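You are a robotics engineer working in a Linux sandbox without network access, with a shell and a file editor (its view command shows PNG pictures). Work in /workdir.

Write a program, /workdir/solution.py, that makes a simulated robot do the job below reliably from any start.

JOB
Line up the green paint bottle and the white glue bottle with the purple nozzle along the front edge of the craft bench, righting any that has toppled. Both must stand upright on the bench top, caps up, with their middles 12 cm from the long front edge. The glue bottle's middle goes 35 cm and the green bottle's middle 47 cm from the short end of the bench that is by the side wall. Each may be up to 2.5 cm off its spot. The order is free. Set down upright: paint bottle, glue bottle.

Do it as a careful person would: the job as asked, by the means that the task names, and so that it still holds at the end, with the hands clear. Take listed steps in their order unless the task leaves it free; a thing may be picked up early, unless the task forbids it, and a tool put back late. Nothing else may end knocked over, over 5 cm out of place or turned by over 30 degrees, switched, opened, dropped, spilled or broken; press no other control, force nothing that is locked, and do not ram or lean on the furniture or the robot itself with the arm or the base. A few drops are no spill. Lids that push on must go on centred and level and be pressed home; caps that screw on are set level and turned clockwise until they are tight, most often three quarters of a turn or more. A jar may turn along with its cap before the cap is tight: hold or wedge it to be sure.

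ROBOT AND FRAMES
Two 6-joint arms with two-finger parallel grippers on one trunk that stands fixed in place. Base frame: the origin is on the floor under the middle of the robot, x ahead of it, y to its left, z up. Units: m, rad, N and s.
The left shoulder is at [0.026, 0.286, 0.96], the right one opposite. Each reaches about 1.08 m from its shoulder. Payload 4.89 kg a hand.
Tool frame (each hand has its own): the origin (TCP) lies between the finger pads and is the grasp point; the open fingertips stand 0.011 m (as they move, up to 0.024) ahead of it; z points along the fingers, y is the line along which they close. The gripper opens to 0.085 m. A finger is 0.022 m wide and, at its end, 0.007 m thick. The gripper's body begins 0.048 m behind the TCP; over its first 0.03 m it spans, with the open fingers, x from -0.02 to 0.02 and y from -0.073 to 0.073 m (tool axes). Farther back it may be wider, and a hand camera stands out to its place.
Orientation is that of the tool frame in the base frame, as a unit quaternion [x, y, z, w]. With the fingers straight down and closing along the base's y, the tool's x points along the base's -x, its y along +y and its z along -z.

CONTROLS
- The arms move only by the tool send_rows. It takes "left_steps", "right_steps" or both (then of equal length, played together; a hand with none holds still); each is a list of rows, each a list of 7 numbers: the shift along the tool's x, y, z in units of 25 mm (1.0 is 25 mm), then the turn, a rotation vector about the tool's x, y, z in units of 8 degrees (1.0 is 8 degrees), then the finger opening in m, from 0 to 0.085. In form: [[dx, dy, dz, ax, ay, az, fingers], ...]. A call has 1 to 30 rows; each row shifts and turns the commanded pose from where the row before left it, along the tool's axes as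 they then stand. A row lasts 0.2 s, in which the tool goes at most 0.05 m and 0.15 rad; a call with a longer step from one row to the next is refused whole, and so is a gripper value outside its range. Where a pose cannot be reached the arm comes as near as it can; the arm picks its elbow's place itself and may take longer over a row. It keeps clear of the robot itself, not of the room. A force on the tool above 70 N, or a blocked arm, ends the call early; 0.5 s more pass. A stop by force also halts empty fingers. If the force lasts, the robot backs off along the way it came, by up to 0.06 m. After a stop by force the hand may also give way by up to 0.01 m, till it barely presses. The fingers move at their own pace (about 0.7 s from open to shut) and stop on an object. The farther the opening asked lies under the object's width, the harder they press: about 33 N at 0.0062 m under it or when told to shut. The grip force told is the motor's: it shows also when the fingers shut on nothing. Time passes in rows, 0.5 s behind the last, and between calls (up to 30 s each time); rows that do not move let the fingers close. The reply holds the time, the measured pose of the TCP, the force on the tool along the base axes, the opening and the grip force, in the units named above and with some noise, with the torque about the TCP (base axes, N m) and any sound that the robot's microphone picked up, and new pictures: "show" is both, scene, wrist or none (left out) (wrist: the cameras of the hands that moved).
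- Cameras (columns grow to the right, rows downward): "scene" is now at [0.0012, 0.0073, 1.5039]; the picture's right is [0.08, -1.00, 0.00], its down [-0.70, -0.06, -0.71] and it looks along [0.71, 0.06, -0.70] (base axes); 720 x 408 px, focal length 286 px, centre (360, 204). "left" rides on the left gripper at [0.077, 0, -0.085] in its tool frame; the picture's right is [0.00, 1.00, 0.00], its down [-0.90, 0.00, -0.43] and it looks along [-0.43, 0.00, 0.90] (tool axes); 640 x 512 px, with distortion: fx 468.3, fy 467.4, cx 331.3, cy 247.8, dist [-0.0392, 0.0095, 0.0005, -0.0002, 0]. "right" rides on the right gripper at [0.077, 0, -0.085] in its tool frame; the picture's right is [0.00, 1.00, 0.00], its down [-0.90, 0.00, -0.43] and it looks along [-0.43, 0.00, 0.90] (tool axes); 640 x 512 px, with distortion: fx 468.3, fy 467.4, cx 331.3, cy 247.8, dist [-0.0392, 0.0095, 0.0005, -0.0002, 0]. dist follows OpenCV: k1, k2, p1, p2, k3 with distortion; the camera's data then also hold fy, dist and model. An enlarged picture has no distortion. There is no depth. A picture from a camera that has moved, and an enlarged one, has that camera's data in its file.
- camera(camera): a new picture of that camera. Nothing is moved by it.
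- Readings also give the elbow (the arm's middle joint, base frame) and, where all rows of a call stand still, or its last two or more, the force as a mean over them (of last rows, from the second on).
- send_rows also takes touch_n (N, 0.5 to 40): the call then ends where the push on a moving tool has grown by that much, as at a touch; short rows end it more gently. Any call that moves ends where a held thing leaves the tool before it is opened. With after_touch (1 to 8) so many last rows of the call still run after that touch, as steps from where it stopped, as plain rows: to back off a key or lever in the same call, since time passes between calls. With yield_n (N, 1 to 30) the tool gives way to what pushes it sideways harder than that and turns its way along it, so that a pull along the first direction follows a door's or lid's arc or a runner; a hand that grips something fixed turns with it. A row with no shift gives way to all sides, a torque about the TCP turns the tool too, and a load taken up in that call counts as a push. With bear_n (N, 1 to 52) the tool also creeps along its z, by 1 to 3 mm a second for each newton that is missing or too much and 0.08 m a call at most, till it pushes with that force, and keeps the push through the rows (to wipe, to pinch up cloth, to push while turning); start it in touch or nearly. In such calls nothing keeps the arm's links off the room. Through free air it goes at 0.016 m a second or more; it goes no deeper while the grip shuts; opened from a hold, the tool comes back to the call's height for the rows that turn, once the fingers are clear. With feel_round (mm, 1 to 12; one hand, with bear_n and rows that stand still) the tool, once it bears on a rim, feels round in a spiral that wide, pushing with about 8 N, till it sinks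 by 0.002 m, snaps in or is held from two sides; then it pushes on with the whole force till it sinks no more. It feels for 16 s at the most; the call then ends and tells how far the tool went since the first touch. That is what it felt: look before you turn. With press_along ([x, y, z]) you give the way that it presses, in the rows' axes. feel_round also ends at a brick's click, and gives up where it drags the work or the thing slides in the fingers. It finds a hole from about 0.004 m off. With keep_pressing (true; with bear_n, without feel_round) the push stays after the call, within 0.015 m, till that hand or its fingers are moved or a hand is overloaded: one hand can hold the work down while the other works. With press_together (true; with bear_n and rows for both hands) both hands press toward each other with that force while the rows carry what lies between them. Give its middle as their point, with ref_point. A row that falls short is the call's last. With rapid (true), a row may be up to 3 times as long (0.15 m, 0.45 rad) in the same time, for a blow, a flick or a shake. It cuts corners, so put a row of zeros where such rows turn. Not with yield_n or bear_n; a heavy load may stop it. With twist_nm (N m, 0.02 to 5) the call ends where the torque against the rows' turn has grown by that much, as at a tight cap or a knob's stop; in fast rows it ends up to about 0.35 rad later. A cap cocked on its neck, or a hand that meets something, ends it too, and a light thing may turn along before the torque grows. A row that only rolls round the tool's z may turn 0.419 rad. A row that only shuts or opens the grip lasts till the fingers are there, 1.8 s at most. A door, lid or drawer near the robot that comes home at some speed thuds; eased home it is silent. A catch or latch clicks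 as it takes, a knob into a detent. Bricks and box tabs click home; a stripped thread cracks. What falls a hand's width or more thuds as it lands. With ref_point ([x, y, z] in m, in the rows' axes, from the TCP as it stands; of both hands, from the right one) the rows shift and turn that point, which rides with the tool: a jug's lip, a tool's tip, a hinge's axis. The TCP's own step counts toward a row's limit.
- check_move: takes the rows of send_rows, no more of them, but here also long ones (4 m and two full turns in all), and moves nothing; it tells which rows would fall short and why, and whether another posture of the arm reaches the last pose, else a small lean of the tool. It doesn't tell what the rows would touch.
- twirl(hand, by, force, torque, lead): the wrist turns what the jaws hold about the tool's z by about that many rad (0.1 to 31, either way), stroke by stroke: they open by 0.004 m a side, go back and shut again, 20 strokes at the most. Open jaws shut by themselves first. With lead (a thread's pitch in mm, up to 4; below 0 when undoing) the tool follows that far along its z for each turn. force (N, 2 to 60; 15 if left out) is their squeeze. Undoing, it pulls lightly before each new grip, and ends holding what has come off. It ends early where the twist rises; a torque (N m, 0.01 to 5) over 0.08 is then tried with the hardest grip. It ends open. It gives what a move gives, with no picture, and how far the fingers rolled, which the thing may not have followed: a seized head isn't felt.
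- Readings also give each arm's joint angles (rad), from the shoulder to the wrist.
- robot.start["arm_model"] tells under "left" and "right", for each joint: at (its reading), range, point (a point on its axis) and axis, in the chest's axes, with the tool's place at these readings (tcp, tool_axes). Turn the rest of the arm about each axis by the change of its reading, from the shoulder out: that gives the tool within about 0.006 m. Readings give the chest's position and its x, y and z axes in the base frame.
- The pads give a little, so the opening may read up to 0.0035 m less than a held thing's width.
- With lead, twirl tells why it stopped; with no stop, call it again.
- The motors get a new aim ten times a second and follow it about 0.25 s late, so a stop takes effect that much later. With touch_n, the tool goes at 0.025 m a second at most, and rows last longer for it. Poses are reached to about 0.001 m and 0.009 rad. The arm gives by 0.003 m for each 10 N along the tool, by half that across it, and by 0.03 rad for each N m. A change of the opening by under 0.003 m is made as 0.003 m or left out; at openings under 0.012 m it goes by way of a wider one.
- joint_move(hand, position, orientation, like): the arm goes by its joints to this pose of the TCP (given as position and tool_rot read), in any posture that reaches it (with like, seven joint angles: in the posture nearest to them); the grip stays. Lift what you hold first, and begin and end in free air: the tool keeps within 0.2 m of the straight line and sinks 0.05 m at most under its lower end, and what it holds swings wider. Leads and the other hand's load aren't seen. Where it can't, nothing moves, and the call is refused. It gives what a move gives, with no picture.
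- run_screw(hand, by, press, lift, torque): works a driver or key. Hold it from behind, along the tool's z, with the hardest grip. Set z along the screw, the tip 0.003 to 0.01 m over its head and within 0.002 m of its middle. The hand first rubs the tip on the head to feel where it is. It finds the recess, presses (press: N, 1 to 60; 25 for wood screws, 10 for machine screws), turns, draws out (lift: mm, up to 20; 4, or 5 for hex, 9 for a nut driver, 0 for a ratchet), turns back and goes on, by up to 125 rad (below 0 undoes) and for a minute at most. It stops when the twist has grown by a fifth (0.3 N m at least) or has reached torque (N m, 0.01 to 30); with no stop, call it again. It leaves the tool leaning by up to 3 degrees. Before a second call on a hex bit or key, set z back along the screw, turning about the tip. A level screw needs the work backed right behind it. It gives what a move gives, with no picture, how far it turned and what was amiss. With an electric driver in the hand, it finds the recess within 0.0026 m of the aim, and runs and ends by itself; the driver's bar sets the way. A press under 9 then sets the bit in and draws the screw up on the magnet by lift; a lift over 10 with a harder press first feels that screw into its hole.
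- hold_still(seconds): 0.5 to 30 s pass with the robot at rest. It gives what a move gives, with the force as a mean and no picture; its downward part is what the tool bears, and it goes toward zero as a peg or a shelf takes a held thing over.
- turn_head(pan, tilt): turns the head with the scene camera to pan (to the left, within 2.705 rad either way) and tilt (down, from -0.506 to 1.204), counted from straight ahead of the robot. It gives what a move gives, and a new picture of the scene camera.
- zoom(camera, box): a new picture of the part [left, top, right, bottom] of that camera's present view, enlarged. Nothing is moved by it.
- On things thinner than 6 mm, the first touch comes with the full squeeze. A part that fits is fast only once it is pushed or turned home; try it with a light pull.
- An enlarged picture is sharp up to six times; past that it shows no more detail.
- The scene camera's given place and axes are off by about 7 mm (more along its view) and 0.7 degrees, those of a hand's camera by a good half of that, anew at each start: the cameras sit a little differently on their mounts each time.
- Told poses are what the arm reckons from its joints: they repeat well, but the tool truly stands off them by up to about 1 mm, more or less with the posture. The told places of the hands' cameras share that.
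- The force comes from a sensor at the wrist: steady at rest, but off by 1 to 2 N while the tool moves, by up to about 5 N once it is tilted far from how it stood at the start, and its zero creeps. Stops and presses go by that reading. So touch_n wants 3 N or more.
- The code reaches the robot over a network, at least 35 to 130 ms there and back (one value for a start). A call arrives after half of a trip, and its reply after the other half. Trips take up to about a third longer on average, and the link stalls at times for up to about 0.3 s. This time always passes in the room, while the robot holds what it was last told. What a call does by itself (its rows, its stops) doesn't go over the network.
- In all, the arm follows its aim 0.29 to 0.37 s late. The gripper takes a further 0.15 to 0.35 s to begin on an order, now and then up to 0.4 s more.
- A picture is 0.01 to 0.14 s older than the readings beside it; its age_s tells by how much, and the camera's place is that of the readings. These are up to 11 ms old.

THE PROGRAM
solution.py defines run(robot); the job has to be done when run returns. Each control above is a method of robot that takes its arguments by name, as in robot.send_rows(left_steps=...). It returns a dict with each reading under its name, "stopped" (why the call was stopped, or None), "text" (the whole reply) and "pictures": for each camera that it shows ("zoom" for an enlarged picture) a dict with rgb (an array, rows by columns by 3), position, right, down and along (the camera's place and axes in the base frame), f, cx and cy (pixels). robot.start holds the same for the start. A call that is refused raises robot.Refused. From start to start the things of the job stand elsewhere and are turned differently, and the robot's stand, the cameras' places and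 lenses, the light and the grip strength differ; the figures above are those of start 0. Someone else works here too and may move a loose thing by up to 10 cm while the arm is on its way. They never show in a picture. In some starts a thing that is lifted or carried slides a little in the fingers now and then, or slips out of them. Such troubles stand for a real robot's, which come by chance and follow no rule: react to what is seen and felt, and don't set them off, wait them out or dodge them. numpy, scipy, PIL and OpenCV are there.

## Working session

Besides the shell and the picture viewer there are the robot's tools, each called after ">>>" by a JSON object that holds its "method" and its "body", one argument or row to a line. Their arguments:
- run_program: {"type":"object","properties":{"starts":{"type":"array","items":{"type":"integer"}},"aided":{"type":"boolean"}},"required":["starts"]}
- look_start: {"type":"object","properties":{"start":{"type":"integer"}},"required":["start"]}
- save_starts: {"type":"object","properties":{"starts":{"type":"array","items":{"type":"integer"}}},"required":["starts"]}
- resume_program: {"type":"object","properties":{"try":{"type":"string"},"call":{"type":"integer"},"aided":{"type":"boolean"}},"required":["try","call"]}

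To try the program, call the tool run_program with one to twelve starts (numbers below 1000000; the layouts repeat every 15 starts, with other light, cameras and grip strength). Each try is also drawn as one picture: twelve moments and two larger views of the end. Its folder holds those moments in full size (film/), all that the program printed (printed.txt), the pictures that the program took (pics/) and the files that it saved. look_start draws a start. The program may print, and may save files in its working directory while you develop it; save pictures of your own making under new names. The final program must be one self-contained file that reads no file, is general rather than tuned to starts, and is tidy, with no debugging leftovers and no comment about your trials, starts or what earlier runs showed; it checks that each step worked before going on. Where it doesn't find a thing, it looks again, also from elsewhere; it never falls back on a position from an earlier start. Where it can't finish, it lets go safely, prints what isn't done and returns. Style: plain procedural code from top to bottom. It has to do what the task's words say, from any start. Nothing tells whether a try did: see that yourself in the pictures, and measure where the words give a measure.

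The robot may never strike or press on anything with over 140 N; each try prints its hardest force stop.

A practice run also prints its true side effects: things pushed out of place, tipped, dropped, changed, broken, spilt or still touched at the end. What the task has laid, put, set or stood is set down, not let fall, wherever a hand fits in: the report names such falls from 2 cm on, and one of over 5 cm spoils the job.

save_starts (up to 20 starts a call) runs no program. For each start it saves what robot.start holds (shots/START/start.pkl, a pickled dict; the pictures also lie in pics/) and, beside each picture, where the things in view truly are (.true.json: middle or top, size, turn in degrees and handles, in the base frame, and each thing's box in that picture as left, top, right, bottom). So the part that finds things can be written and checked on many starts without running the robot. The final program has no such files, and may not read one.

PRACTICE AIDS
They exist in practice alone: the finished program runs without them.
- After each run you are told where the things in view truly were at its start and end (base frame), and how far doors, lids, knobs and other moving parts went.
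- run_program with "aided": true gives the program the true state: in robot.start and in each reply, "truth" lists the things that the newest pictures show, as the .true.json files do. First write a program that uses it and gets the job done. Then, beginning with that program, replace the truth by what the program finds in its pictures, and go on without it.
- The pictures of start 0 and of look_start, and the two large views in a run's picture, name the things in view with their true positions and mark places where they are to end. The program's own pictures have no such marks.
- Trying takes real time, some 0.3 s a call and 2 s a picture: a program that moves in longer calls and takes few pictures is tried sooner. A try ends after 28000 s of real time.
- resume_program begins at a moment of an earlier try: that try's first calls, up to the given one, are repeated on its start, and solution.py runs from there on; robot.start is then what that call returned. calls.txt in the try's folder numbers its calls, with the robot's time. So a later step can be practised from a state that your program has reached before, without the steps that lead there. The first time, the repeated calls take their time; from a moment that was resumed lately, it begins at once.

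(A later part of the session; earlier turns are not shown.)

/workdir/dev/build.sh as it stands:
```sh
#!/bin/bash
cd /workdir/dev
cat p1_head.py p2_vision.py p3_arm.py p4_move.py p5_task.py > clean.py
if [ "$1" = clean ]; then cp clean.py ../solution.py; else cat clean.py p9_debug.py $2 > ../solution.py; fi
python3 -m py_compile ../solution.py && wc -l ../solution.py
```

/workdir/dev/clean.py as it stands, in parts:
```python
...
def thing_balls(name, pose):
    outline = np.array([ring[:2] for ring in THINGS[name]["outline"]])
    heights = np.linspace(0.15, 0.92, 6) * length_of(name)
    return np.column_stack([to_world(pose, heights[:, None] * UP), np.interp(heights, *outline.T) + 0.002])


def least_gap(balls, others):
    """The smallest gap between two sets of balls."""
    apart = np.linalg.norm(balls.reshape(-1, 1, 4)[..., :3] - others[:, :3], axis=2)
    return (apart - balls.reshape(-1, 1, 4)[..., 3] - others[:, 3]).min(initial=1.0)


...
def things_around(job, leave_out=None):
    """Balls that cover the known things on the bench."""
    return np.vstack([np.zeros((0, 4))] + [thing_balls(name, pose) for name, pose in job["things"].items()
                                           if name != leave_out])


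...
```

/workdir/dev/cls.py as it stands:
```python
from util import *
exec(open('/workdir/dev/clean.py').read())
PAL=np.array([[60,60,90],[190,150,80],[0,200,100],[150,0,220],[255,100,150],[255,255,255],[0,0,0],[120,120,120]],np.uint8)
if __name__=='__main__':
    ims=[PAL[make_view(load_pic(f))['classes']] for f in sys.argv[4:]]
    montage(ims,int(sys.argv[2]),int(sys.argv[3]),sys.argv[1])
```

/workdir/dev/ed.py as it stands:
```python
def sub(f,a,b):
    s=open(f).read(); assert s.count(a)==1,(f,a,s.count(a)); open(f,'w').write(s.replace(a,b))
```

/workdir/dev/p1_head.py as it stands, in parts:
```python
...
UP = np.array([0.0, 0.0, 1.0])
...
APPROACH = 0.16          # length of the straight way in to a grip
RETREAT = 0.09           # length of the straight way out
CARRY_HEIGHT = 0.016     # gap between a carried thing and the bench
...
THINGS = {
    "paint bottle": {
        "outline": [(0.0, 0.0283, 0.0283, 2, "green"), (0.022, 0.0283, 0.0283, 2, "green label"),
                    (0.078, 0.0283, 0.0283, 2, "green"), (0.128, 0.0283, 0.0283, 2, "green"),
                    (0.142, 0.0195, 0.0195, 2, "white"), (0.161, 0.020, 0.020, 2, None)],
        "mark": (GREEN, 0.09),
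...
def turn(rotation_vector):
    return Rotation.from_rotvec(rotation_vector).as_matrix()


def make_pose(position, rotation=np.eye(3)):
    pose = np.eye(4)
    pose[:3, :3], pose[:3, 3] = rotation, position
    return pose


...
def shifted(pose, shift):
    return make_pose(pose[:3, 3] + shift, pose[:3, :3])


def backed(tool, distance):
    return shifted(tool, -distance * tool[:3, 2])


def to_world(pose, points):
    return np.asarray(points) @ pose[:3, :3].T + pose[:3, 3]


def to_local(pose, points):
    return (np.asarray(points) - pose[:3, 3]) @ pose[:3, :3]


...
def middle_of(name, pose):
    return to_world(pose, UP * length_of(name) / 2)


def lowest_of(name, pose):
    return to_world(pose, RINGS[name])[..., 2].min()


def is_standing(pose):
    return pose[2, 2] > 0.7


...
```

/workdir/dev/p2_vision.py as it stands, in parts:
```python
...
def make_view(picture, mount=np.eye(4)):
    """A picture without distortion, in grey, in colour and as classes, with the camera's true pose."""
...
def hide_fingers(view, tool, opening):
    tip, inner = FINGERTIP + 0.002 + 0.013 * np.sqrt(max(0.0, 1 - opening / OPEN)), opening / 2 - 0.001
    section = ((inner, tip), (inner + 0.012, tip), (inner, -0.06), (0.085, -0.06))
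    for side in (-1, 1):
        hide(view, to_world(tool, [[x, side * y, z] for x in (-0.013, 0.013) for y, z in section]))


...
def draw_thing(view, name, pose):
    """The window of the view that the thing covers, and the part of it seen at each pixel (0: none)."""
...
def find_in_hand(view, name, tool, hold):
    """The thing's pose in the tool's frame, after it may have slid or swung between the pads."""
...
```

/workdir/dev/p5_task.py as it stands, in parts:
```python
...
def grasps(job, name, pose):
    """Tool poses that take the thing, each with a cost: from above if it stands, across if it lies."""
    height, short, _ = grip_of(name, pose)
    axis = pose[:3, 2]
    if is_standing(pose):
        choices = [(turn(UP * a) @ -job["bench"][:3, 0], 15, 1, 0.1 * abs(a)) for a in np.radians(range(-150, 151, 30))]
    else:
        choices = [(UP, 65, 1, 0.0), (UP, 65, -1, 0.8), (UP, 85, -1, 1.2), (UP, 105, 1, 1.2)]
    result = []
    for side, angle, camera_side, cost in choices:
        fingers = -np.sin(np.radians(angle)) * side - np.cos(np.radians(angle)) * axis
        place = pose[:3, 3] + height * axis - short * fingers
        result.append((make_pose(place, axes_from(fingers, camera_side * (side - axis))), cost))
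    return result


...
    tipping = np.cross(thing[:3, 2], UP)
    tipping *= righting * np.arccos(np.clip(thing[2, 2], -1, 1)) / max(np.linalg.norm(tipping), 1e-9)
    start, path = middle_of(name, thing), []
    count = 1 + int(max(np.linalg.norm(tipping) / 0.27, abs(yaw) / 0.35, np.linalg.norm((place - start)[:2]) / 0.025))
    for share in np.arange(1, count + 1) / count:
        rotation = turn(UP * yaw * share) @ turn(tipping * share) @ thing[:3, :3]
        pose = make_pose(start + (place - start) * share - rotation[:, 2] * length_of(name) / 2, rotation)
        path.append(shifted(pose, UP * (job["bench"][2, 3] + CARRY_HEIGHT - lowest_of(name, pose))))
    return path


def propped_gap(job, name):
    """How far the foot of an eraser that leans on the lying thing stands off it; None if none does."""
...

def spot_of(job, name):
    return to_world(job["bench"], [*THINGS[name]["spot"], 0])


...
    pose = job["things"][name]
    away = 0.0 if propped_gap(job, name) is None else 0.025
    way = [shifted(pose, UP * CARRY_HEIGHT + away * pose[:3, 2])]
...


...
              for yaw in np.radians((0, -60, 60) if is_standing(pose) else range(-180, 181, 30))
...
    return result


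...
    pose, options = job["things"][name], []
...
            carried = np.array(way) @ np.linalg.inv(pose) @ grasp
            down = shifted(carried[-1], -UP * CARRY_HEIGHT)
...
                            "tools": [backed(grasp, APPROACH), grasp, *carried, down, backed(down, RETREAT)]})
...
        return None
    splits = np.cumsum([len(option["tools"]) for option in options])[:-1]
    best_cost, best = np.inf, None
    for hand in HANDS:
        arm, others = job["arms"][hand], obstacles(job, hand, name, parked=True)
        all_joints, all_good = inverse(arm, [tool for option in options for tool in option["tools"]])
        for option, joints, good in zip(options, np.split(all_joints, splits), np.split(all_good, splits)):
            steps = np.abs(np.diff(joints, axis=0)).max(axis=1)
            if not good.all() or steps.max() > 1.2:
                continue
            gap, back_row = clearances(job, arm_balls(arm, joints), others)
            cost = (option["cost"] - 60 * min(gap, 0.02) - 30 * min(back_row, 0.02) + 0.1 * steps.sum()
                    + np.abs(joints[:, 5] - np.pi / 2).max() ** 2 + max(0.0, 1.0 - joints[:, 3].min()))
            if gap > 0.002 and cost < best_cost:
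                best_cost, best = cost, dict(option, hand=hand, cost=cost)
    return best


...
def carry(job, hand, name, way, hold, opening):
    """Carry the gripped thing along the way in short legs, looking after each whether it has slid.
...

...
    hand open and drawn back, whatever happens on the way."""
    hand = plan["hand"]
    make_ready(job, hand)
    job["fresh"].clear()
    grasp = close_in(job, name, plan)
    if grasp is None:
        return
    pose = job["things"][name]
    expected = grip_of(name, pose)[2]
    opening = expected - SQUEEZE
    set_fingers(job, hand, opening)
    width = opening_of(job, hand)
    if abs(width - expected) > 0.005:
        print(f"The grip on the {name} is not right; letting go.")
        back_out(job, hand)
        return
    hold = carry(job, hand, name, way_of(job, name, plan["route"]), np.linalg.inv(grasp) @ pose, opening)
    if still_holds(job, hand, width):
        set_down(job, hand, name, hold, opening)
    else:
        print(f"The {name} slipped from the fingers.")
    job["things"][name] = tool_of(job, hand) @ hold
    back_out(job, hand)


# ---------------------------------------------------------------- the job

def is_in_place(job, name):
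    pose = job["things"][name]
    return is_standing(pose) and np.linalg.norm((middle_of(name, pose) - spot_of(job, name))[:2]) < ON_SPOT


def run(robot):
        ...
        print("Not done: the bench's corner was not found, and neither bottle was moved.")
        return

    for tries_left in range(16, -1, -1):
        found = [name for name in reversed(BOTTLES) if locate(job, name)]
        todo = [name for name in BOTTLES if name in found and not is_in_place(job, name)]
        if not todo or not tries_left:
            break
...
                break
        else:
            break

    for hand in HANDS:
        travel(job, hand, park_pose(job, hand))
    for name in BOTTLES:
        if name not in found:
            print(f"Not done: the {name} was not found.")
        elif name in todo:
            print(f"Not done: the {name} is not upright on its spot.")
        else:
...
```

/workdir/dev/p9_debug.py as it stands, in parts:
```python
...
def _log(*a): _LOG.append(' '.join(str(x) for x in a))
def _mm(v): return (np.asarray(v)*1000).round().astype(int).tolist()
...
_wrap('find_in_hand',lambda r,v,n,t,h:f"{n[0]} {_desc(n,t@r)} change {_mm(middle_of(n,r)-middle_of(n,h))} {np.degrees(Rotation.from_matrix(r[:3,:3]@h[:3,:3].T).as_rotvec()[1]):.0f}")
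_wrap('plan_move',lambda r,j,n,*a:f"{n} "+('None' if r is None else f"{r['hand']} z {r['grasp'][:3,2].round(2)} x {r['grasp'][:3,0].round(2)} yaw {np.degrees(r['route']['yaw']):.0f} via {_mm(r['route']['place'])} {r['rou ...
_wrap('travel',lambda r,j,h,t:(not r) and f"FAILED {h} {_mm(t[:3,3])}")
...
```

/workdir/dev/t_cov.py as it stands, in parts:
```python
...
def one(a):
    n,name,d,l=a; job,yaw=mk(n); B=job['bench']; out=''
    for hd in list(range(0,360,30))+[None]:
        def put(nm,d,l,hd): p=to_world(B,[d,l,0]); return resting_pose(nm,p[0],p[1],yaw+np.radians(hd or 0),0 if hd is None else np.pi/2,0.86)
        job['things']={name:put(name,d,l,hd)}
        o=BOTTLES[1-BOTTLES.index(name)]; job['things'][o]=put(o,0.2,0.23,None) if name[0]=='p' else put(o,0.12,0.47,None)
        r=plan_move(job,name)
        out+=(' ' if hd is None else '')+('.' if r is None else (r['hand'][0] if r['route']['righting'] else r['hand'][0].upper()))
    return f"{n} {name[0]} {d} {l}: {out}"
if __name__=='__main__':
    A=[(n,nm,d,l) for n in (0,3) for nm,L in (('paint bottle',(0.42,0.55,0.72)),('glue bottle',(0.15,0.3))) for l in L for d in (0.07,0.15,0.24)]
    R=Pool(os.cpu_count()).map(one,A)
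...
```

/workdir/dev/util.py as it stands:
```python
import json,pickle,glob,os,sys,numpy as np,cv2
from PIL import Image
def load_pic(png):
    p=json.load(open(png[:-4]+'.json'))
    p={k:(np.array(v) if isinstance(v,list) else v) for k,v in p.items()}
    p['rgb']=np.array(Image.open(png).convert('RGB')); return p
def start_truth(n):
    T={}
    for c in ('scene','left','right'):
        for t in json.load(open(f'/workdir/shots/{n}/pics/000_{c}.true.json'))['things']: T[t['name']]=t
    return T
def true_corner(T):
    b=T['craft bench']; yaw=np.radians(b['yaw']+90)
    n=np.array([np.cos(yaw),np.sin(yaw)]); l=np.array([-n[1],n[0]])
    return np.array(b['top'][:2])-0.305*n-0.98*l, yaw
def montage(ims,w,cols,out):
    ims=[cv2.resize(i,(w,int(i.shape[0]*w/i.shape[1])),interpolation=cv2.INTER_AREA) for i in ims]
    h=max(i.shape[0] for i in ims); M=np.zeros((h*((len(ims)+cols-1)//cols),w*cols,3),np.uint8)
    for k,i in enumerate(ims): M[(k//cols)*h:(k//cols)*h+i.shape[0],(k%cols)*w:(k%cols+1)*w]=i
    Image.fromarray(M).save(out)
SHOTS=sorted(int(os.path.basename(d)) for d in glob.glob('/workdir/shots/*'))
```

```bash
cd /workdir/dev; python3 - <<'E'
from ed import sub
sub('p5_task.py','''(UP, 65, -1, 0.8), (UP, 85, -1, 1.2)]''','''(UP, 65, -1, 0.8), (UP, 85, -1, 1.2), (UP, 105, 1, 1.2)]''')
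sub('p5_task.py','''def carry_path(job, name, thing, place, yaw=0.0):
    """Poses that bring the thing upright over the place, always just clear of the bench."""
    tipping = np.cross(thing[:3, 2], UP)
    tipping *= np.arccos''','''def carry_path(job, name, thing, place, yaw, righting):
    """Poses that bring the thing over the place, turned and perhaps righted, always just clear of the bench."""
    tipping = np.cross(thing[:3, 2], UP)
    tipping *= righting * np.arccos''')
s=open('p5_task.py').read()
a=s.index('def way_to('); b=s.index('    splits = np.cumsum')
s=s[:a]+'''def spot_of(job, name):
    return to_world(job["bench"], [*THINGS[name]["spot"], 0])


def way_of(job, name, route):
    """The thing's poses on its way: up and away from what leant on it, then to the route's place.
    If it is upright by then, it goes on to its spot."""
    pose = job["things"][name]
    away = 0.0 if propped_gap(job, name) is None else 0.025
    way = [shifted(pose, UP * CARRY_HEIGHT + away * pose[:3, 2])]
    way += carry_path(job, name, way[-1], route["place"], route["yaw"], route["righting"])
    return way + (carry_path(job, name, way[-1], spot_of(job, name), 0.0, True) if route["righting"] else [])


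def routes(job, name):
    """Ways to the spot and, as a last resort for a lying thing, ways to lay it along the front edge."""
    pose, bench = job["things"][name], job["bench"]
    halfway = (middle_of(name, pose) + spot_of(job, name)) / 2
    result = [{"place": halfway + bend * bench[:3, 0], "yaw": yaw, "righting": True, "cost": 8 * abs(bend)}
              for yaw in np.radians((0, -60, 60) if is_standing(pose) else range(-180, 181, 30))
              for bend in (0.0, -0.07, 0.1) if to_local(bench, halfway)[0] + bend > 0.06]
    if not is_standing(pose):
        along = max(0.15, to_local(bench, middle_of(name, pose))[1])
        inward, sideways, _ = pose[:3, 2] @ bench[:3, :3]
        result += [{"place": to_world(bench, [0.14, along + shift, 0]), "righting": False, "cost": 10 + abs(shift),
                    "yaw": np.arctan2(side * inward, side * sideways)} for side in (-1, 1) for shift in (0, -0.1, 0.1)]
    return result


def plan_move(job, name):
    """The best hand, grasp and route for the thing; None if there is none."""
    pose, options = job["things"][name], []
    for route in routes(job, name):
        way = way_of(job, name, route)
        gap = least_gap(np.array([thing_balls(name, step) for step in way[1:]]), things_around(job, name))
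        for grasp, grasp_cost in grasps(job, name, pose) if gap > 0 else []:
            carried = np.array(way) @ np.linalg.inv(pose) @ grasp
            down = shifted(carried[-1], -UP * CARRY_HEIGHT)
            options.append({"grasp": grasp, "route": route, "cost": grasp_cost + route["cost"] - 60 * min(gap, 0.02),
                            "tools": [backed(grasp, APPROACH), grasp, *carried, down, backed(down, RETREAT)]})
    if not options:
        return None
'''+s[b:]
a=s.index('def spot_of(job, name):',s.index('- the job')); b=s.index('def is_in_place')
s=s[:a]+s[b:]
open('p5_task.py','w').write(s)
sub('p5_task.py','def move_to_spot(job, name, spot, plan):\n    """One try at taking the thing, righting it and standing it on the spot. It ends with the\n    hand open and drawn back, whatever happens on the way."""',
 'def move_thing(job, name, plan):\n    """One try at taking the thing along the planned route and setting it down. It ends with the\n    hand open and drawn back, whatever happens on the way."""')
sub('p5_task.py','''    way = way_to(job, name, plan["via"], plan["yaw"], spot)
    hold = carry(job, hand, name, way, np''','''    hold = carry(job, hand, name, way_of(job, name, plan["route"]), np''')
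sub('p5_task.py','''        plans = [(name, plan_move(job, name, spot_of(job, name))) for name in todo]
        plans = [(name, plan) for name, plan in plans if plan is not None]
        if not plans:
            break
        name, plan = min(plans, key=lambda item: item[1]["gap"] < 0.005)
        move_to_spot(job, name, spot_of(job, name), plan)
''','''        for name in todo:
            plan = plan_move(job, name)
            if plan is not None:
                move_thing(job, name, plan)
                break
        else:
            break
''')
sub('p9_debug.py',"""yaw {np.degrees(r['yaw']):.0f} via {_mm(r['via'])} gap {r['gap']:.3f}""","""yaw {np.degrees(r['route']['yaw']):.0f} via {_mm(r['route']['place'])} {r['route']['righting']}""")
sub('t_cov.py',"plan_move(job,name,spot_of(job,name))","plan_move(job,name)")
sub('t_cov.py',"r['gap']>0.004","r['route']['righting']")
sub('t_cov.py',"for n in (0,1)","for n in (0,3)")
E
./build.sh; OMP_NUM_THREADS=1 OPENBLAS_NUM_THREADS=1 python3 t_cov.py
```

```text
1122 ../solution.py
0 p 0.07 0.42: Rlllrrllrrrr l | 0 p 0.15 0.42: LRllrrllrrrL r | 0 p 0.24 0.42: RRRlrrrlrrLL r
0 p 0.07 0.55: llllllrllrrL r | 0 p 0.15 0.55: RRlllllllrrL l | 0 p 0.24 0.55: LLRllllllrLL l
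0 p 0.07 0.72: llllllllllll l | 0 p 0.15 0.72: Llllllllllll l | 0 p 0.24 0.72: LLllllllllll l
0 g 0.07 0.15: rrrrrrRrRRRR r | 0 g 0.15 0.15: rrrrrrRrRRRR r | 0 g 0.24 0.15: RRRrrrRrRRRR r
0 g 0.07 0.3: rrrrrrlrrrrr r | 0 g 0.15 0.3: RRrrrrrrrrrr r | 0 g 0.24 0.3: RRRLrrrrrrrR r
3 p 0.07 0.42: rRllrrlrrrrr l | 3 p 0.15 0.42: LRllrrrrrrrL r | 3 p 0.24 0.42: RRRlrrrrrrLR r
3 p 0.07 0.55: Lllllrrllrrr r | 3 p 0.15 0.55: RRlllrrllrrL l | 3 p 0.24 0.55: LRRllrlllrLL l
3 p 0.07 0.72: llllllllllll l | 3 p 0.15 0.72: Llllllrlllll l | 3 p 0.24 0.72: LLllllllllll l
3 g 0.07 0.15: rrrrrrRrRRRr r | 3 g 0.15 0.15: rrrrrrRrRRRr r | 3 g 0.24 0.15: RRRrrrRrRRRR r
3 g 0.07 0.3: rrrrrrrrrrrr r | 3 g 0.15 0.3: RRrrrrrrrrrr r | 3 g 0.24 0.3: RRRrrrrrrrrR r
```

```bash
cd /workdir/dev; python3 - <<'E'
from ed import sub
sub('p5_task.py','along = max(0.15, to_local(bench, middle_of(name, pose))[1])','along = max(THINGS[name]["spot"][1] - 0.08, to_local(bench, middle_of(name, pose))[1])')
sub('p5_task.py','''            cost = (option["cost"] - 60 * min(gap, 0.02) - 30 * min(back_row, 0.02) + 0.1 * steps.sum()
''','''            cost = (option["cost"] - 60 * min(gap, 0.02) - 200 * min(back_row, 0.005) + 0.1 * steps.sum()
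''')
E
./build.sh; cat > sl.sh <<'E'
#!/bin/bash
# short log
sed -n '/plan_move/,$p' $1/log.txt | grep -v "^find_resting\|^find_propped" | sed 's/ ([0-9.]*s)//; s/paint bottle/P/; s/glue bottle/G/; s/ g=.*STOP.*left the tool.*/ LEFT/; s/ g=.*STOP.*/ STOP/; s/true tilt/tt/g; s/find_in_hand/ih/; s/ hd [-0-9]*//' | grep -v "w=0.08" | cut -c1-120
E
chmod +x sl.sh
```

```text
1122 ../solution.py
```

>>> {"method": "run_program", "body": {
  "starts": [1,4,12,13,14],
  "aided": true
}}

```text
start 1: the program ran to its end; ended at 181 s after 120 calls; force stops 0; side effects: none; picture: runs/010_start1/film.png
truly, at the start (base frame, m): paint bottle middle [0.344, 0.68, 0.889], turned -135.0 degrees; craft bench top [0.215, 1.022, 0.86], turned -45.0 degrees; glue bottle middle [0.699, 0.415, 0.947], turned 86.0 degrees; thread spool middle [0.24, 0.778, 0.881], turned -45.0 degrees; pink eraser middle [0.275, 0.742, 0.888], turned 137.0 degrees; glue gun switch middle [0.115, 1.064, 0.892], turned to -12.0 degrees (shut -12.0, open 12.0); small picture frame middle [-0.064, 0.969, 0.867], turned -43.0 degrees; bottle cap middle [0.397, 0.627, 0.889], turned -135.0 degrees; pyrography pen middle [0.399, 0.923, 0.879], turned -45.0 degrees; pyrography pen switch middle [0.441, 0.88, 0.89], turned to -12.0 degrees (shut -12.0, open 12.0); pen rest tile middle [0.399, 0.923, 0.863], turned -45.0 degrees; glue gun trigger middle [0.097, 1.098, 0.875], slid to -0.0 (shut 0.0, open 0.012); glue gun middle [0.112, 1.088, 0.875], turned -45.0 degrees; glue gun cord middle [0.241, 1.106, 0.877]
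truly, at the end (base frame, m): paint bottle middle [0.442, 0.525, 0.939], turned -54.0 degrees; glue bottle middle [0.525, 0.444, 0.947], turned 87.0 degrees; bottle cap middle [0.442, 0.525, 1.013], turned -54.0 degrees; horse head middle [0.8, 0.618, 1.125], turned to -0.0 degrees (shut -30.0, open 30.0); horse neck middle [0.821, 0.573, 1.101], turned to -0.0 degrees (shut -70.0, open 15.0); palm sander middle [0.663, 0.719, 0.917], turned -35.0 degrees
truly, parts that move: glue gun switch turns from -12 (shut) to 12 (open) degrees: -12 at the start, -12 to -12 on the way, -12 at the end; pyrography pen switch turns from -12 (shut) to 12 (open) degrees: -12 at the start, -12 to -12 on the way, -12 at the end; glue gun trigger slides from 0 (shut) to 12 (open) mm: -0 at the start, -0 to -0 on the way, -0 at the end; horse near hindleg turns from -40 (shut) to 70 (open) degrees: 0 at the start, 0 to 0 on the way, 0 at the end; horse tail turns from -70 (shut) to 10 (open) degrees: 0 at the start, 0 to 0 on the way, 0 at the end; horse near foreleg turns from -40 (shut) to 70 (open) degrees: -0 at the start, -0 to -0 on the way, -0 at the end; horse near hind cannon turns from -80 (shut) to 20 (open) degrees: -0 at the start, -0 to -0 on the way, -0 at the end; horse neck turns from -70 (shut) to 15 (open) degrees: -0 at the start, -0 to -0 on the way, -0 at the end
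The paint bottle slid in the fingers; setting it down to grip it anew.
The paint bottle slid in the fingers; setting it down to grip it anew.
The glue bottle slid in the fingers; setting it down to grip it anew.
The paint bottle stands on its spot.
The glue bottle stands on its spot.

start 4: the program ran to its end; ended at 117 s after 78 calls; force stops 0; side effects: none; picture: runs/010_start4/film.png
truly, at the start (base frame, m): paint bottle middle [0.724, 0.187, 0.889], turned 180.0 degrees; craft bench top [0.875, 0.52, 0.86], turned -90.0 degrees; glue bottle middle [0.781, -0.237, 0.947], turned -122.0 degrees; pink eraser middle [0.72, 0.28, 0.888], turned 92.0 degrees; thread spool middle [0.72, 0.331, 0.881], turned -90.0 degrees; bottle cap middle [0.724, 0.113, 0.889], turned 180.0 degrees
truly, at the end (base frame, m): paint bottle middle [0.691, 0.009, 0.939], turned -39.0 degrees; craft bench top [0.875, 0.52, 0.86], turned -90.0 degrees; glue bottle middle [0.684, -0.109, 0.947], turned -122.0 degrees; back room light switch rocker middle [0.3, -0.585, 1.293], turned to 7.0 degrees (shut -7.0, open 7.0); bottle cap middle [0.691, 0.009, 1.013], turned -39.0 degrees
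truly, parts that move: horse near hindleg turns from -40 (shut) to 70 (open) degrees: 0 at the start, 0 to 0 on the way, 0 at the end; horse near hind cannon turns from -80 (shut) to 20 (open) degrees: -0 at the start, -0 to -0 on the way, -0 at the end; horse neck turns from -70 (shut) to 15 (open) degrees: -0 at the start, -0 to -0 on the way, -0 at the end; horse near fore cannon turns from -80 (shut) to 20 (open) degrees: -0 at the start, -0 to -0 on the way, -0 at the end; horse head turns from -30 (shut) to 30 (open) degrees: -0 at the start, -0 to -0 on the way, -0 at the end; horse tail turns from -70 (shut) to 10 (open) degrees: 0 at the start, 0 to 0 on the way, 0 at the end; horse near foreleg turns from -40 (shut) to 70 (open) degrees: -0 at the start, -0 to -0 on the way, -0 at the end; horse off hindleg turns from -40 (shut) to 70 (open) degrees: 0 at the start, 0 to 0 on the way, 0 at the end
The paint bottle stands on its spot.
The glue bottle stands on its spot.

start 12: the program ran to its end; ended at 115 s after 75 calls; force stops 0; side effects: none; picture: runs/010_start12/film.png
truly, at the start (base frame, m): paint bottle middle [0.724, 0.187, 0.889], turned 180.0 degrees; craft bench top [0.875, 0.52, 0.86], turned -90.0 degrees; glue bottle middle [0.751, -0.239, 0.947], turned -172.0 degrees; pink eraser middle [0.72, 0.28, 0.888], turned 92.0 degrees; bottle cap middle [0.724, 0.113, 0.889], turned 180.0 degrees; thread spool middle [0.72, 0.331, 0.881], turned -90.0 degrees; horse near hindleg middle [0.9, -0.363, 0.995], turned to 0.0 degrees (shut -40.0, open 70.0); horse near foreleg middle [0.943, -0.244, 0.995], turned to -0.0 degrees (shut -40.0, open 70.0)
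truly, at the end (base frame, m): paint bottle middle [0.688, 0.014, 0.939], turned -38.0 degrees; craft bench top [0.875, 0.52, 0.86], turned -90.0 degrees; glue bottle middle [0.685, -0.106, 0.948], turned -172.0 degrees; bottle cap middle [0.688, 0.014, 1.013], turned -38.0 degrees
truly, parts that move: horse near hindleg turns from -40 (shut) to 70 (open) degrees: 0 at the start, 0 to 0 on the way, 0 at the end; horse near foreleg turns from -40 (shut) to 70 (open) degrees: -0 at the start, -0 to -0 on the way, -0 at the end; horse near hind cannon turns from -80 (shut) to 20 (open) degrees: -0 at the start, -0 to -0 on the way, -0 at the end; horse neck turns from -70 (shut) to 15 (open) degrees: -0 at the start, -0 to -0 on the way, -0 at the end; horse near fore cannon turns from -80 (shut) to 20 (open) degrees: -0 at the start, -0 to -0 on the way, -0 at the end; horse tail turns from -70 (shut) to 10 (open) degrees: 0 at the start, 0 to 0 on the way, 0 at the end; horse off hindleg turns from -40 (shut) to 70 (open) degrees: 0 at the start, 0 to 0 on the way, 0 at the end; horse head turns from -30 (shut) to 30 (open) degrees: -0 at the start, -0 to -0 on the way, -0 at the end
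The paint bottle stands on its spot.
The glue bottle stands on its spot.

start 13: the program ran to its end; ended at 138 s after 94 calls; force stops 0; side effects: none; picture: runs/010_start13/film.png
truly, at the start (base frame, m): paint bottle middle [0.724, 0.187, 0.889], turned 180.0 degrees; craft bench top [0.875, 0.52, 0.86], turned -90.0 degrees; glue bottle middle [0.739, -0.264, 0.947], turned 140.0 degrees
truly, at the end (base frame, m): paint bottle middle [0.683, 0.013, 0.939], turned -40.0 degrees; craft bench top [0.875, 0.52, 0.86], turned -90.0 degrees; glue bottle middle [0.686, -0.106, 0.948], turned 140.0 degrees; bottle cap middle [0.683, 0.013, 1.013], turned -40.0 degrees
truly, parts that move: horse near hindleg turns from -40 (shut) to 70 (open) degrees: 0 at the start, 0 to 0 on the way, 0 at the end; horse near foreleg turns from -40 (shut) to 70 (open) degrees: -0 at the start, -0 to -0 on the way, -0 at the end; horse near hind cannon turns from -80 (shut) to 20 (open) degrees: -0 at the start, -0 to -0 on the way, -0 at the end; horse neck turns from -70 (shut) to 15 (open) degrees: -0 at the start, -0 to -0 on the way, -0 at the end; horse near fore cannon turns from -80 (shut) to 20 (open) degrees: -0 at the start, -0 to -0 on the way, -0 at the end; horse tail turns from -70 (shut) to 10 (open) degrees: 0 at the start, 0 to 0 on the way, 0 at the end; horse off hindleg turns from -40 (shut) to 70 (open) degrees: 0 at the start, 0 to 0 on the way, 0 at the end; horse head turns from -30 (shut) to 30 (open) degrees: -0 at the start, -0 to -0 on the way, -0 at the end
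The paint bottle slid in the fingers; setting it down to grip it anew.
The paint bottle stands on its spot.
The glue bottle stands on its spot.

start 14: the program ran to its end; ended at 109 s after 76 calls; force stops 0; side effects: none; picture: runs/010_start14/film.png
truly, at the start (base frame, m): paint bottle middle [0.724, 0.187, 0.889], turned 180.0 degrees; craft bench top [0.875, 0.52, 0.86], turned -90.0 degrees; glue bottle middle [0.746, -0.261, 0.947], turned 91.0 degrees; pink eraser middle [0.72, 0.28, 0.888], turned 92.0 degrees; bottle cap middle [0.724, 0.113, 0.889], turned 180.0 degrees; thread spool middle [0.72, 0.331, 0.881], turned -90.0 degrees; back room light switch rocker middle [0.3, -0.585, 1.293], turned to 7.0 degrees (shut -7.0, open 7.0)
truly, at the end (base frame, m): paint bottle middle [0.685, 0.013, 0.939], turned -39.0 degrees; craft bench top [0.875, 0.52, 0.86], turned -90.0 degrees; glue bottle middle [0.687, -0.106, 0.947], turned 91.0 degrees; back room light switch rocker middle [0.3, -0.585, 1.293], turned to 7.0 degrees (shut -7.0, open 7.0); bottle cap middle [0.685, 0.013, 1.013], turned -39.0 degrees
truly, parts that move: back room light switch rocker turns from -7 (shut) to 7 (open) degrees: 7 at the start, 7 to 7 on the way, 7 at the end; horse near hindleg turns from -40 (shut) to 70 (open) degrees: 0 at the start, 0 to 0 on the way, 0 at the end; horse near foreleg turns from -40 (shut) to 70 (open) degrees: -0 at the start, -0 to -0 on the way, -0 at the end; horse near hind cannon turns from -80 (shut) to 20 (open) degrees: -0 at the start, -0 to -0 on the way, -0 at the end; horse neck turns from -70 (shut) to 15 (open) degrees: -0 at the start, -0 to -0 on the way, -0 at the end; horse near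 fore cannon turns from -80 (shut) to 20 (open) degrees: -0 at the start, -0 to -0 on the way, -0 at the end; horse tail turns from -70 (shut) to 10 (open) degrees: 0 at the start, 0 to 0 on the way, 0 at the end; horse off hindleg turns from -40 (shut) to 70 (open) degrees: 0 at the start, 0 to 0 on the way, 0 at the end
The paint bottle stands on its spot.
The glue bottle stands on its spot.
```

```bash
cd /workdir; for n in 1 13 4; do echo == $n; dev/sl.sh runs/010_start$n | grep "^ih\|^carry\|^plan\|LEFT\|FAIL" | sed 's/^ih \(.\) \[[^]]*\]/\1/; s/ z \[.*yaw/ yaw/' | cut -c1-80 | awk '{printf "%s%s",$0,(NR%2?" | ":"\n")}' | head -19; echo; done
```

```text
== 1
plan_move P left yaw 0 via [395, 603, 875] True cost -2.12 | p tilt 92 ERR [1, -1, 3] tt 90 foot 0.855 change [3, 0, -2] 2
p tilt 91 ERR [3, -2, 3] tt 90 foot 0.856 change [-7, 0, 16] -1 | carry [365, 660, 889] tilt 89 ERR [5, -4, 0] tt 90 foot 0.856
plan_move P left yaw 0 via [403, 595, 875] True cost -2.13 | p tilt 92 ERR [3, -1, 4] tt 90 foot 0.855 change [3, 0, -2] 2
p tilt 92 ERR [3, -1, 3] tt 90 foot 0.871 change [0, 0, 0] 0 | p tilt 60 ERR [-1, 1, 4] tt 58 foot 0.865 change [1, 0, 5] -2
p tilt 32 ERR [0, 1, 3] tt 29 foot 0.87 change [2, 0, 2] -0 | p tilt 1 ERR [0, 1, 2] tt 0 foot 0.874 change [-1, 0, 1] -2
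carry [404, 594, 958] tilt 1 ERR [2, -2, 4] tt 0 foot 0.874 | plan_move P left yaw 0 via [424, 561, 901] True cost -3.28
p tilt 1 ERR [0, -2, 5] tt 0 foot 0.86 change [1, -2, -3] -0 | p tilt 0 ERR [0, -2, 5] tt 0 foot 0.876 change [0, 0, 0] 0
p tilt 0 ERR [1, -3, 6] tt 1 foot 0.875 change [0, 0, -1] -0 | p tilt 3 ERR [3, 0, 6] tt 0 foot 0.87 change [-1, 0, 6] -3
carry [445, 528, 952] tilt 3 ERR [3, 3, 3] tt 0 foot 0.87 | plan_move G left yaw 0 via [615, 429, 905] True cost -3.25
g tilt 1 ERR [1, -3, 2] tt 1 foot 0.86 change [2, -2, -2] -1 | g tilt 1 ERR [1, -3, 2] tt 0 foot 0.876 change [0, 0, 0] -0
g tilt 1 ERR [1, -2, 2] tt 0 foot 0.876 change [0, 0, 0] -0 | g tilt 1 ERR [1, -3, 2] tt 0 foot 0.876 change [0, 0, 0] -0
g tilt 16 ERR [9, 13, -1] tt 6 foot 0.859 change [-16, 0, 22] -15 | carry [586, 450, 947] tilt 15 ERR [9, 16, -2] tt 6 foot 0.859
plan_move G left yaw 0 via [558, 438, 905] True cost -3.28 | g tilt 0 ERR [2, -2, 1] tt 1 foot 0.86 change [0, -2, -2] -0
g tilt 1 ERR [2, -2, 1] tt 1 foot 0.877 change [0, 0, 1] 1 | g tilt 0 ERR [3, -2, 1] tt 1 foot 0.876 change [0, 0, 0] 0
g tilt 1 ERR [4, -1, 2] tt 1 foot 0.876 change [-2, 0, 1] -1 | carry [527, 443, 964] tilt 0 ERR [1, 0, 0] tt 1 foot 0.876

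== 13
plan_move P left yaw 60 via [705, 98, 873] True cost -2.65 | p tilt 89 ERR [2, -2, -2] tt 90 foot 0.856 change [-1, 2, 0] -1
p tilt 88 ERR [1, -2, -2] tt 89 foot 0.871 change [0, 0, 0] -1 | p tilt 59 ERR [3, -4, 1] tt 60 foot 0.872 change [-3, 0, -1] 0
p tilt 30 ERR [3, -3, -1] tt 30 foot 0.872 change [0, -1, 2] 1 | p tilt 1 ERR [2, -1, 3] tt 1 foot 0.86 change [14, -1, 10] 2
carry [706, 97, 942] tilt 2 ERR [1, -2, 3] tt 1 foot 0.86 | plan_move P left yaw 0 via [696, 56, 899] True cost -3.32
p tilt 4 ERR [4, 0, 0] tt 0 foot 0.86 change [-2, 0, 1] -3 | p tilt 3 ERR [3, 0, 0] tt 1 foot 0.874 change [0, 0, 0] -0
p tilt 3 ERR [3, 0, 1] tt 1 foot 0.875 change [0, 0, 0] -0 | p tilt 3 ERR [4, 0, 0] tt 1 foot 0.876 change [0, 0, 0] 0
carry [685, 13, 955] tilt 0 ERR [1, 0, 0] tt 1 foot 0.876 | plan_move G right yaw 0 via [712, -185, 903] True cost -3.31
g tilt 2 ERR [-2, -1, -3] tt 0 foot 0.86 change [2, 0, 1] -1 | g tilt 2 ERR [-1, 0, -3] tt 1 foot 0.875 change [0, 0, 0] -1
g tilt 2 ERR [-1, 0, -3] tt 1 foot 0.875 change [0, 0, 0] -0 | g tilt 1 ERR [0, 0, -4] tt 1 foot 0.875 change [-1, 0, 2] -0
g tilt 1 ERR [-2, -1, -4] tt 1 foot 0.876 change [-1, 0, 1] 0 | g tilt 2 ERR [-1, 0, -3] tt 1 foot 0.875 change [-1, 0, 0] -0
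carry [686, -107, 962] tilt 0 ERR [0, 0, -1] tt 1 foot 0.875 | 
== 4
plan_move P left yaw 60 via [703, 96, 875] True cost -2.65 | p tilt 93 ERR [0, 0, -11] tt 90 foot 0.855 change [-1, 1, 12] 3
p tilt 93 ERR [0, 0, -12] tt 90 foot 0.871 change [0, 0, 2] 1 | p tilt 63 ERR [1, -4, -11] tt 60 foot 0.872 change [0, 0, 1] -0
p tilt 33 ERR [5, -6, -7] tt 30 foot 0.872 change [1, 0, 1] 0 | p tilt 2 ERR [3, -4, 1] tt 1 foot 0.867 change [6, -1, -3] -1
p tilt 2 ERR [2, -3, 2] tt 0 foot 0.872 change [0, 0, -1] -1 | p tilt 3 ERR [2, -3, 2] tt 1 foot 0.872 change [0, 0, 0] 0
carry [685, 10, 958] tilt 0 ERR [-8, 2, 7] tt 1 foot 0.872 | plan_move G right yaw 0 via [733, -174, 905] True cost -3.31
g tilt 1 ERR [-1, -2, -1] tt 0 foot 0.86 change [2, -1, 1] -1 | g tilt 1 ERR [-1, -1, 0] tt 0 foot 0.875 change [0, 0, 0] 0
g tilt 2 ERR [-2, -1, 0] tt 0 foot 0.875 change [0, 0, -1] -0 | g tilt 2 ERR [-1, -1, 0] tt 0 foot 0.876 change [0, 0, -1] -0
g tilt 1 ERR [-1, -1, 0] tt 0 foot 0.876 change [0, 0, 0] -0 | g tilt 1 ERR [-1, -2, 0] tt 0 foot 0.876 change [0, 0, -1] -0
carry [685, -110, 964] tilt 0 ERR [1, -1, 1] tt 0 foot 0.876 | 
```

```bash
cd /workdir/dev; grep calibrate ../runs/0{08,09,10}_start4/log.txt | cut -c1-110; cat > t_h2.py <<'E'
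from cls import *
D=pickle.load(open('../runs/010_start4/held.pkl','rb')); ims=[]
for k in (0,4):
    d=D[k]; v=make_view(d['pic'],d['mount']); hide_fingers(v,d['tool'],d['opening']); n=d['name']
    r=find_in_hand(v,n,d['tool'],d['hold'])
    im=(np.exp(v['colours'])-8).clip(0,255).astype(np.uint8)
    for h,c in ((r,(255,0,0)),(D[0]['hold'],(255,255,0))):
        w,p=draw_thing(v,n,d['tool']@h); im[w][cv2.morphologyEx(p,cv2.MORPH_GRADIENT,np.ones((2,2)))>0]=c
    ims+=[im]
montage(ims,560,2,'/tmp/m.png')
E
python3 t_h2.py
```

```text
../runs/008_start4/log.txt:calibrate shift [0, 3, 2] rot [0.22 0.29 0.13] height 0.8616 (0.4s)
../runs/008_start4/log.txt:calibrate shift [0, 0, -3] rot [ 0.12 -0.39  0.25] height 0.8607 (0.4s)
../runs/009_start4/log.txt:calibrate shift [0, 2, 1] rot [0.21 0.29 0.19] height 0.8608 (0.5s)
../runs/009_start4/log.txt:calibrate shift [0, 0, -3] rot [ 0.14 -0.31  0.17] height 0.8605 (0.5s)
../runs/010_start4/log.txt:calibrate shift [0, 3, 2] rot [0.22 0.27 0.13] height 0.8611 (0.3s)
../runs/010_start4/log.txt:calibrate shift [0, 0, -4] rot [ 0.17 -0.31  0.21] height 0.8613 (0.3s)
```

View /tmp/m.png

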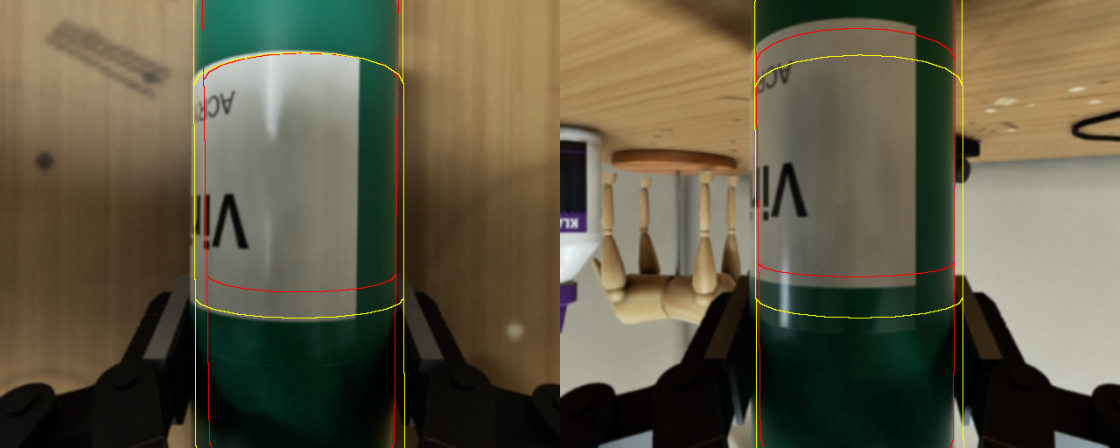

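```bash
cd /workdir/dev; cat > x_topple.py <<'E'

_done=set(); _carry=carry
def carry(job,hand,name,way,hold,opening):
    if name in _done: return _carry(job,hand,name,way,hold,opening)
    _done.add(name)
    rng=np.random.default_rng(int(abs(job['robot'].start['left_position'][0])*1e4)+len(name))
    if name[0]=='p':
        k=next(i for i,p in enumerate(way) if p[2,2]>0.999); way=way[:k+1]; a=rng.choice([-100,-60,-30,0,30])
    else:
        way=way[:1]+carry_path(job,name,way[0],to_world(job['bench'],[0.13,0.24,0]),0,True); a=rng.choice([-130,-90,-50,60,130])
    d=turn(UP*np.radians(a))@job['bench'][:3,0]; last=way[-1]
    for t in (0.2,0.4,0.6):
        R=turn(np.cross(UP,d)*t)@last[:3,:3]; p=make_pose(last[:3,3],R); way=way+[shifted(p,UP*(job['bench'][2,3]+0.012-lowest_of(name,p)))]
    _log('SABOTAGE',name,a); print('topple',name,a)
    return _carry(job,hand,name,way,hold,opening)
E
./build.sh dbg x_topple.py
```

```text
1137 ../solution.py
```

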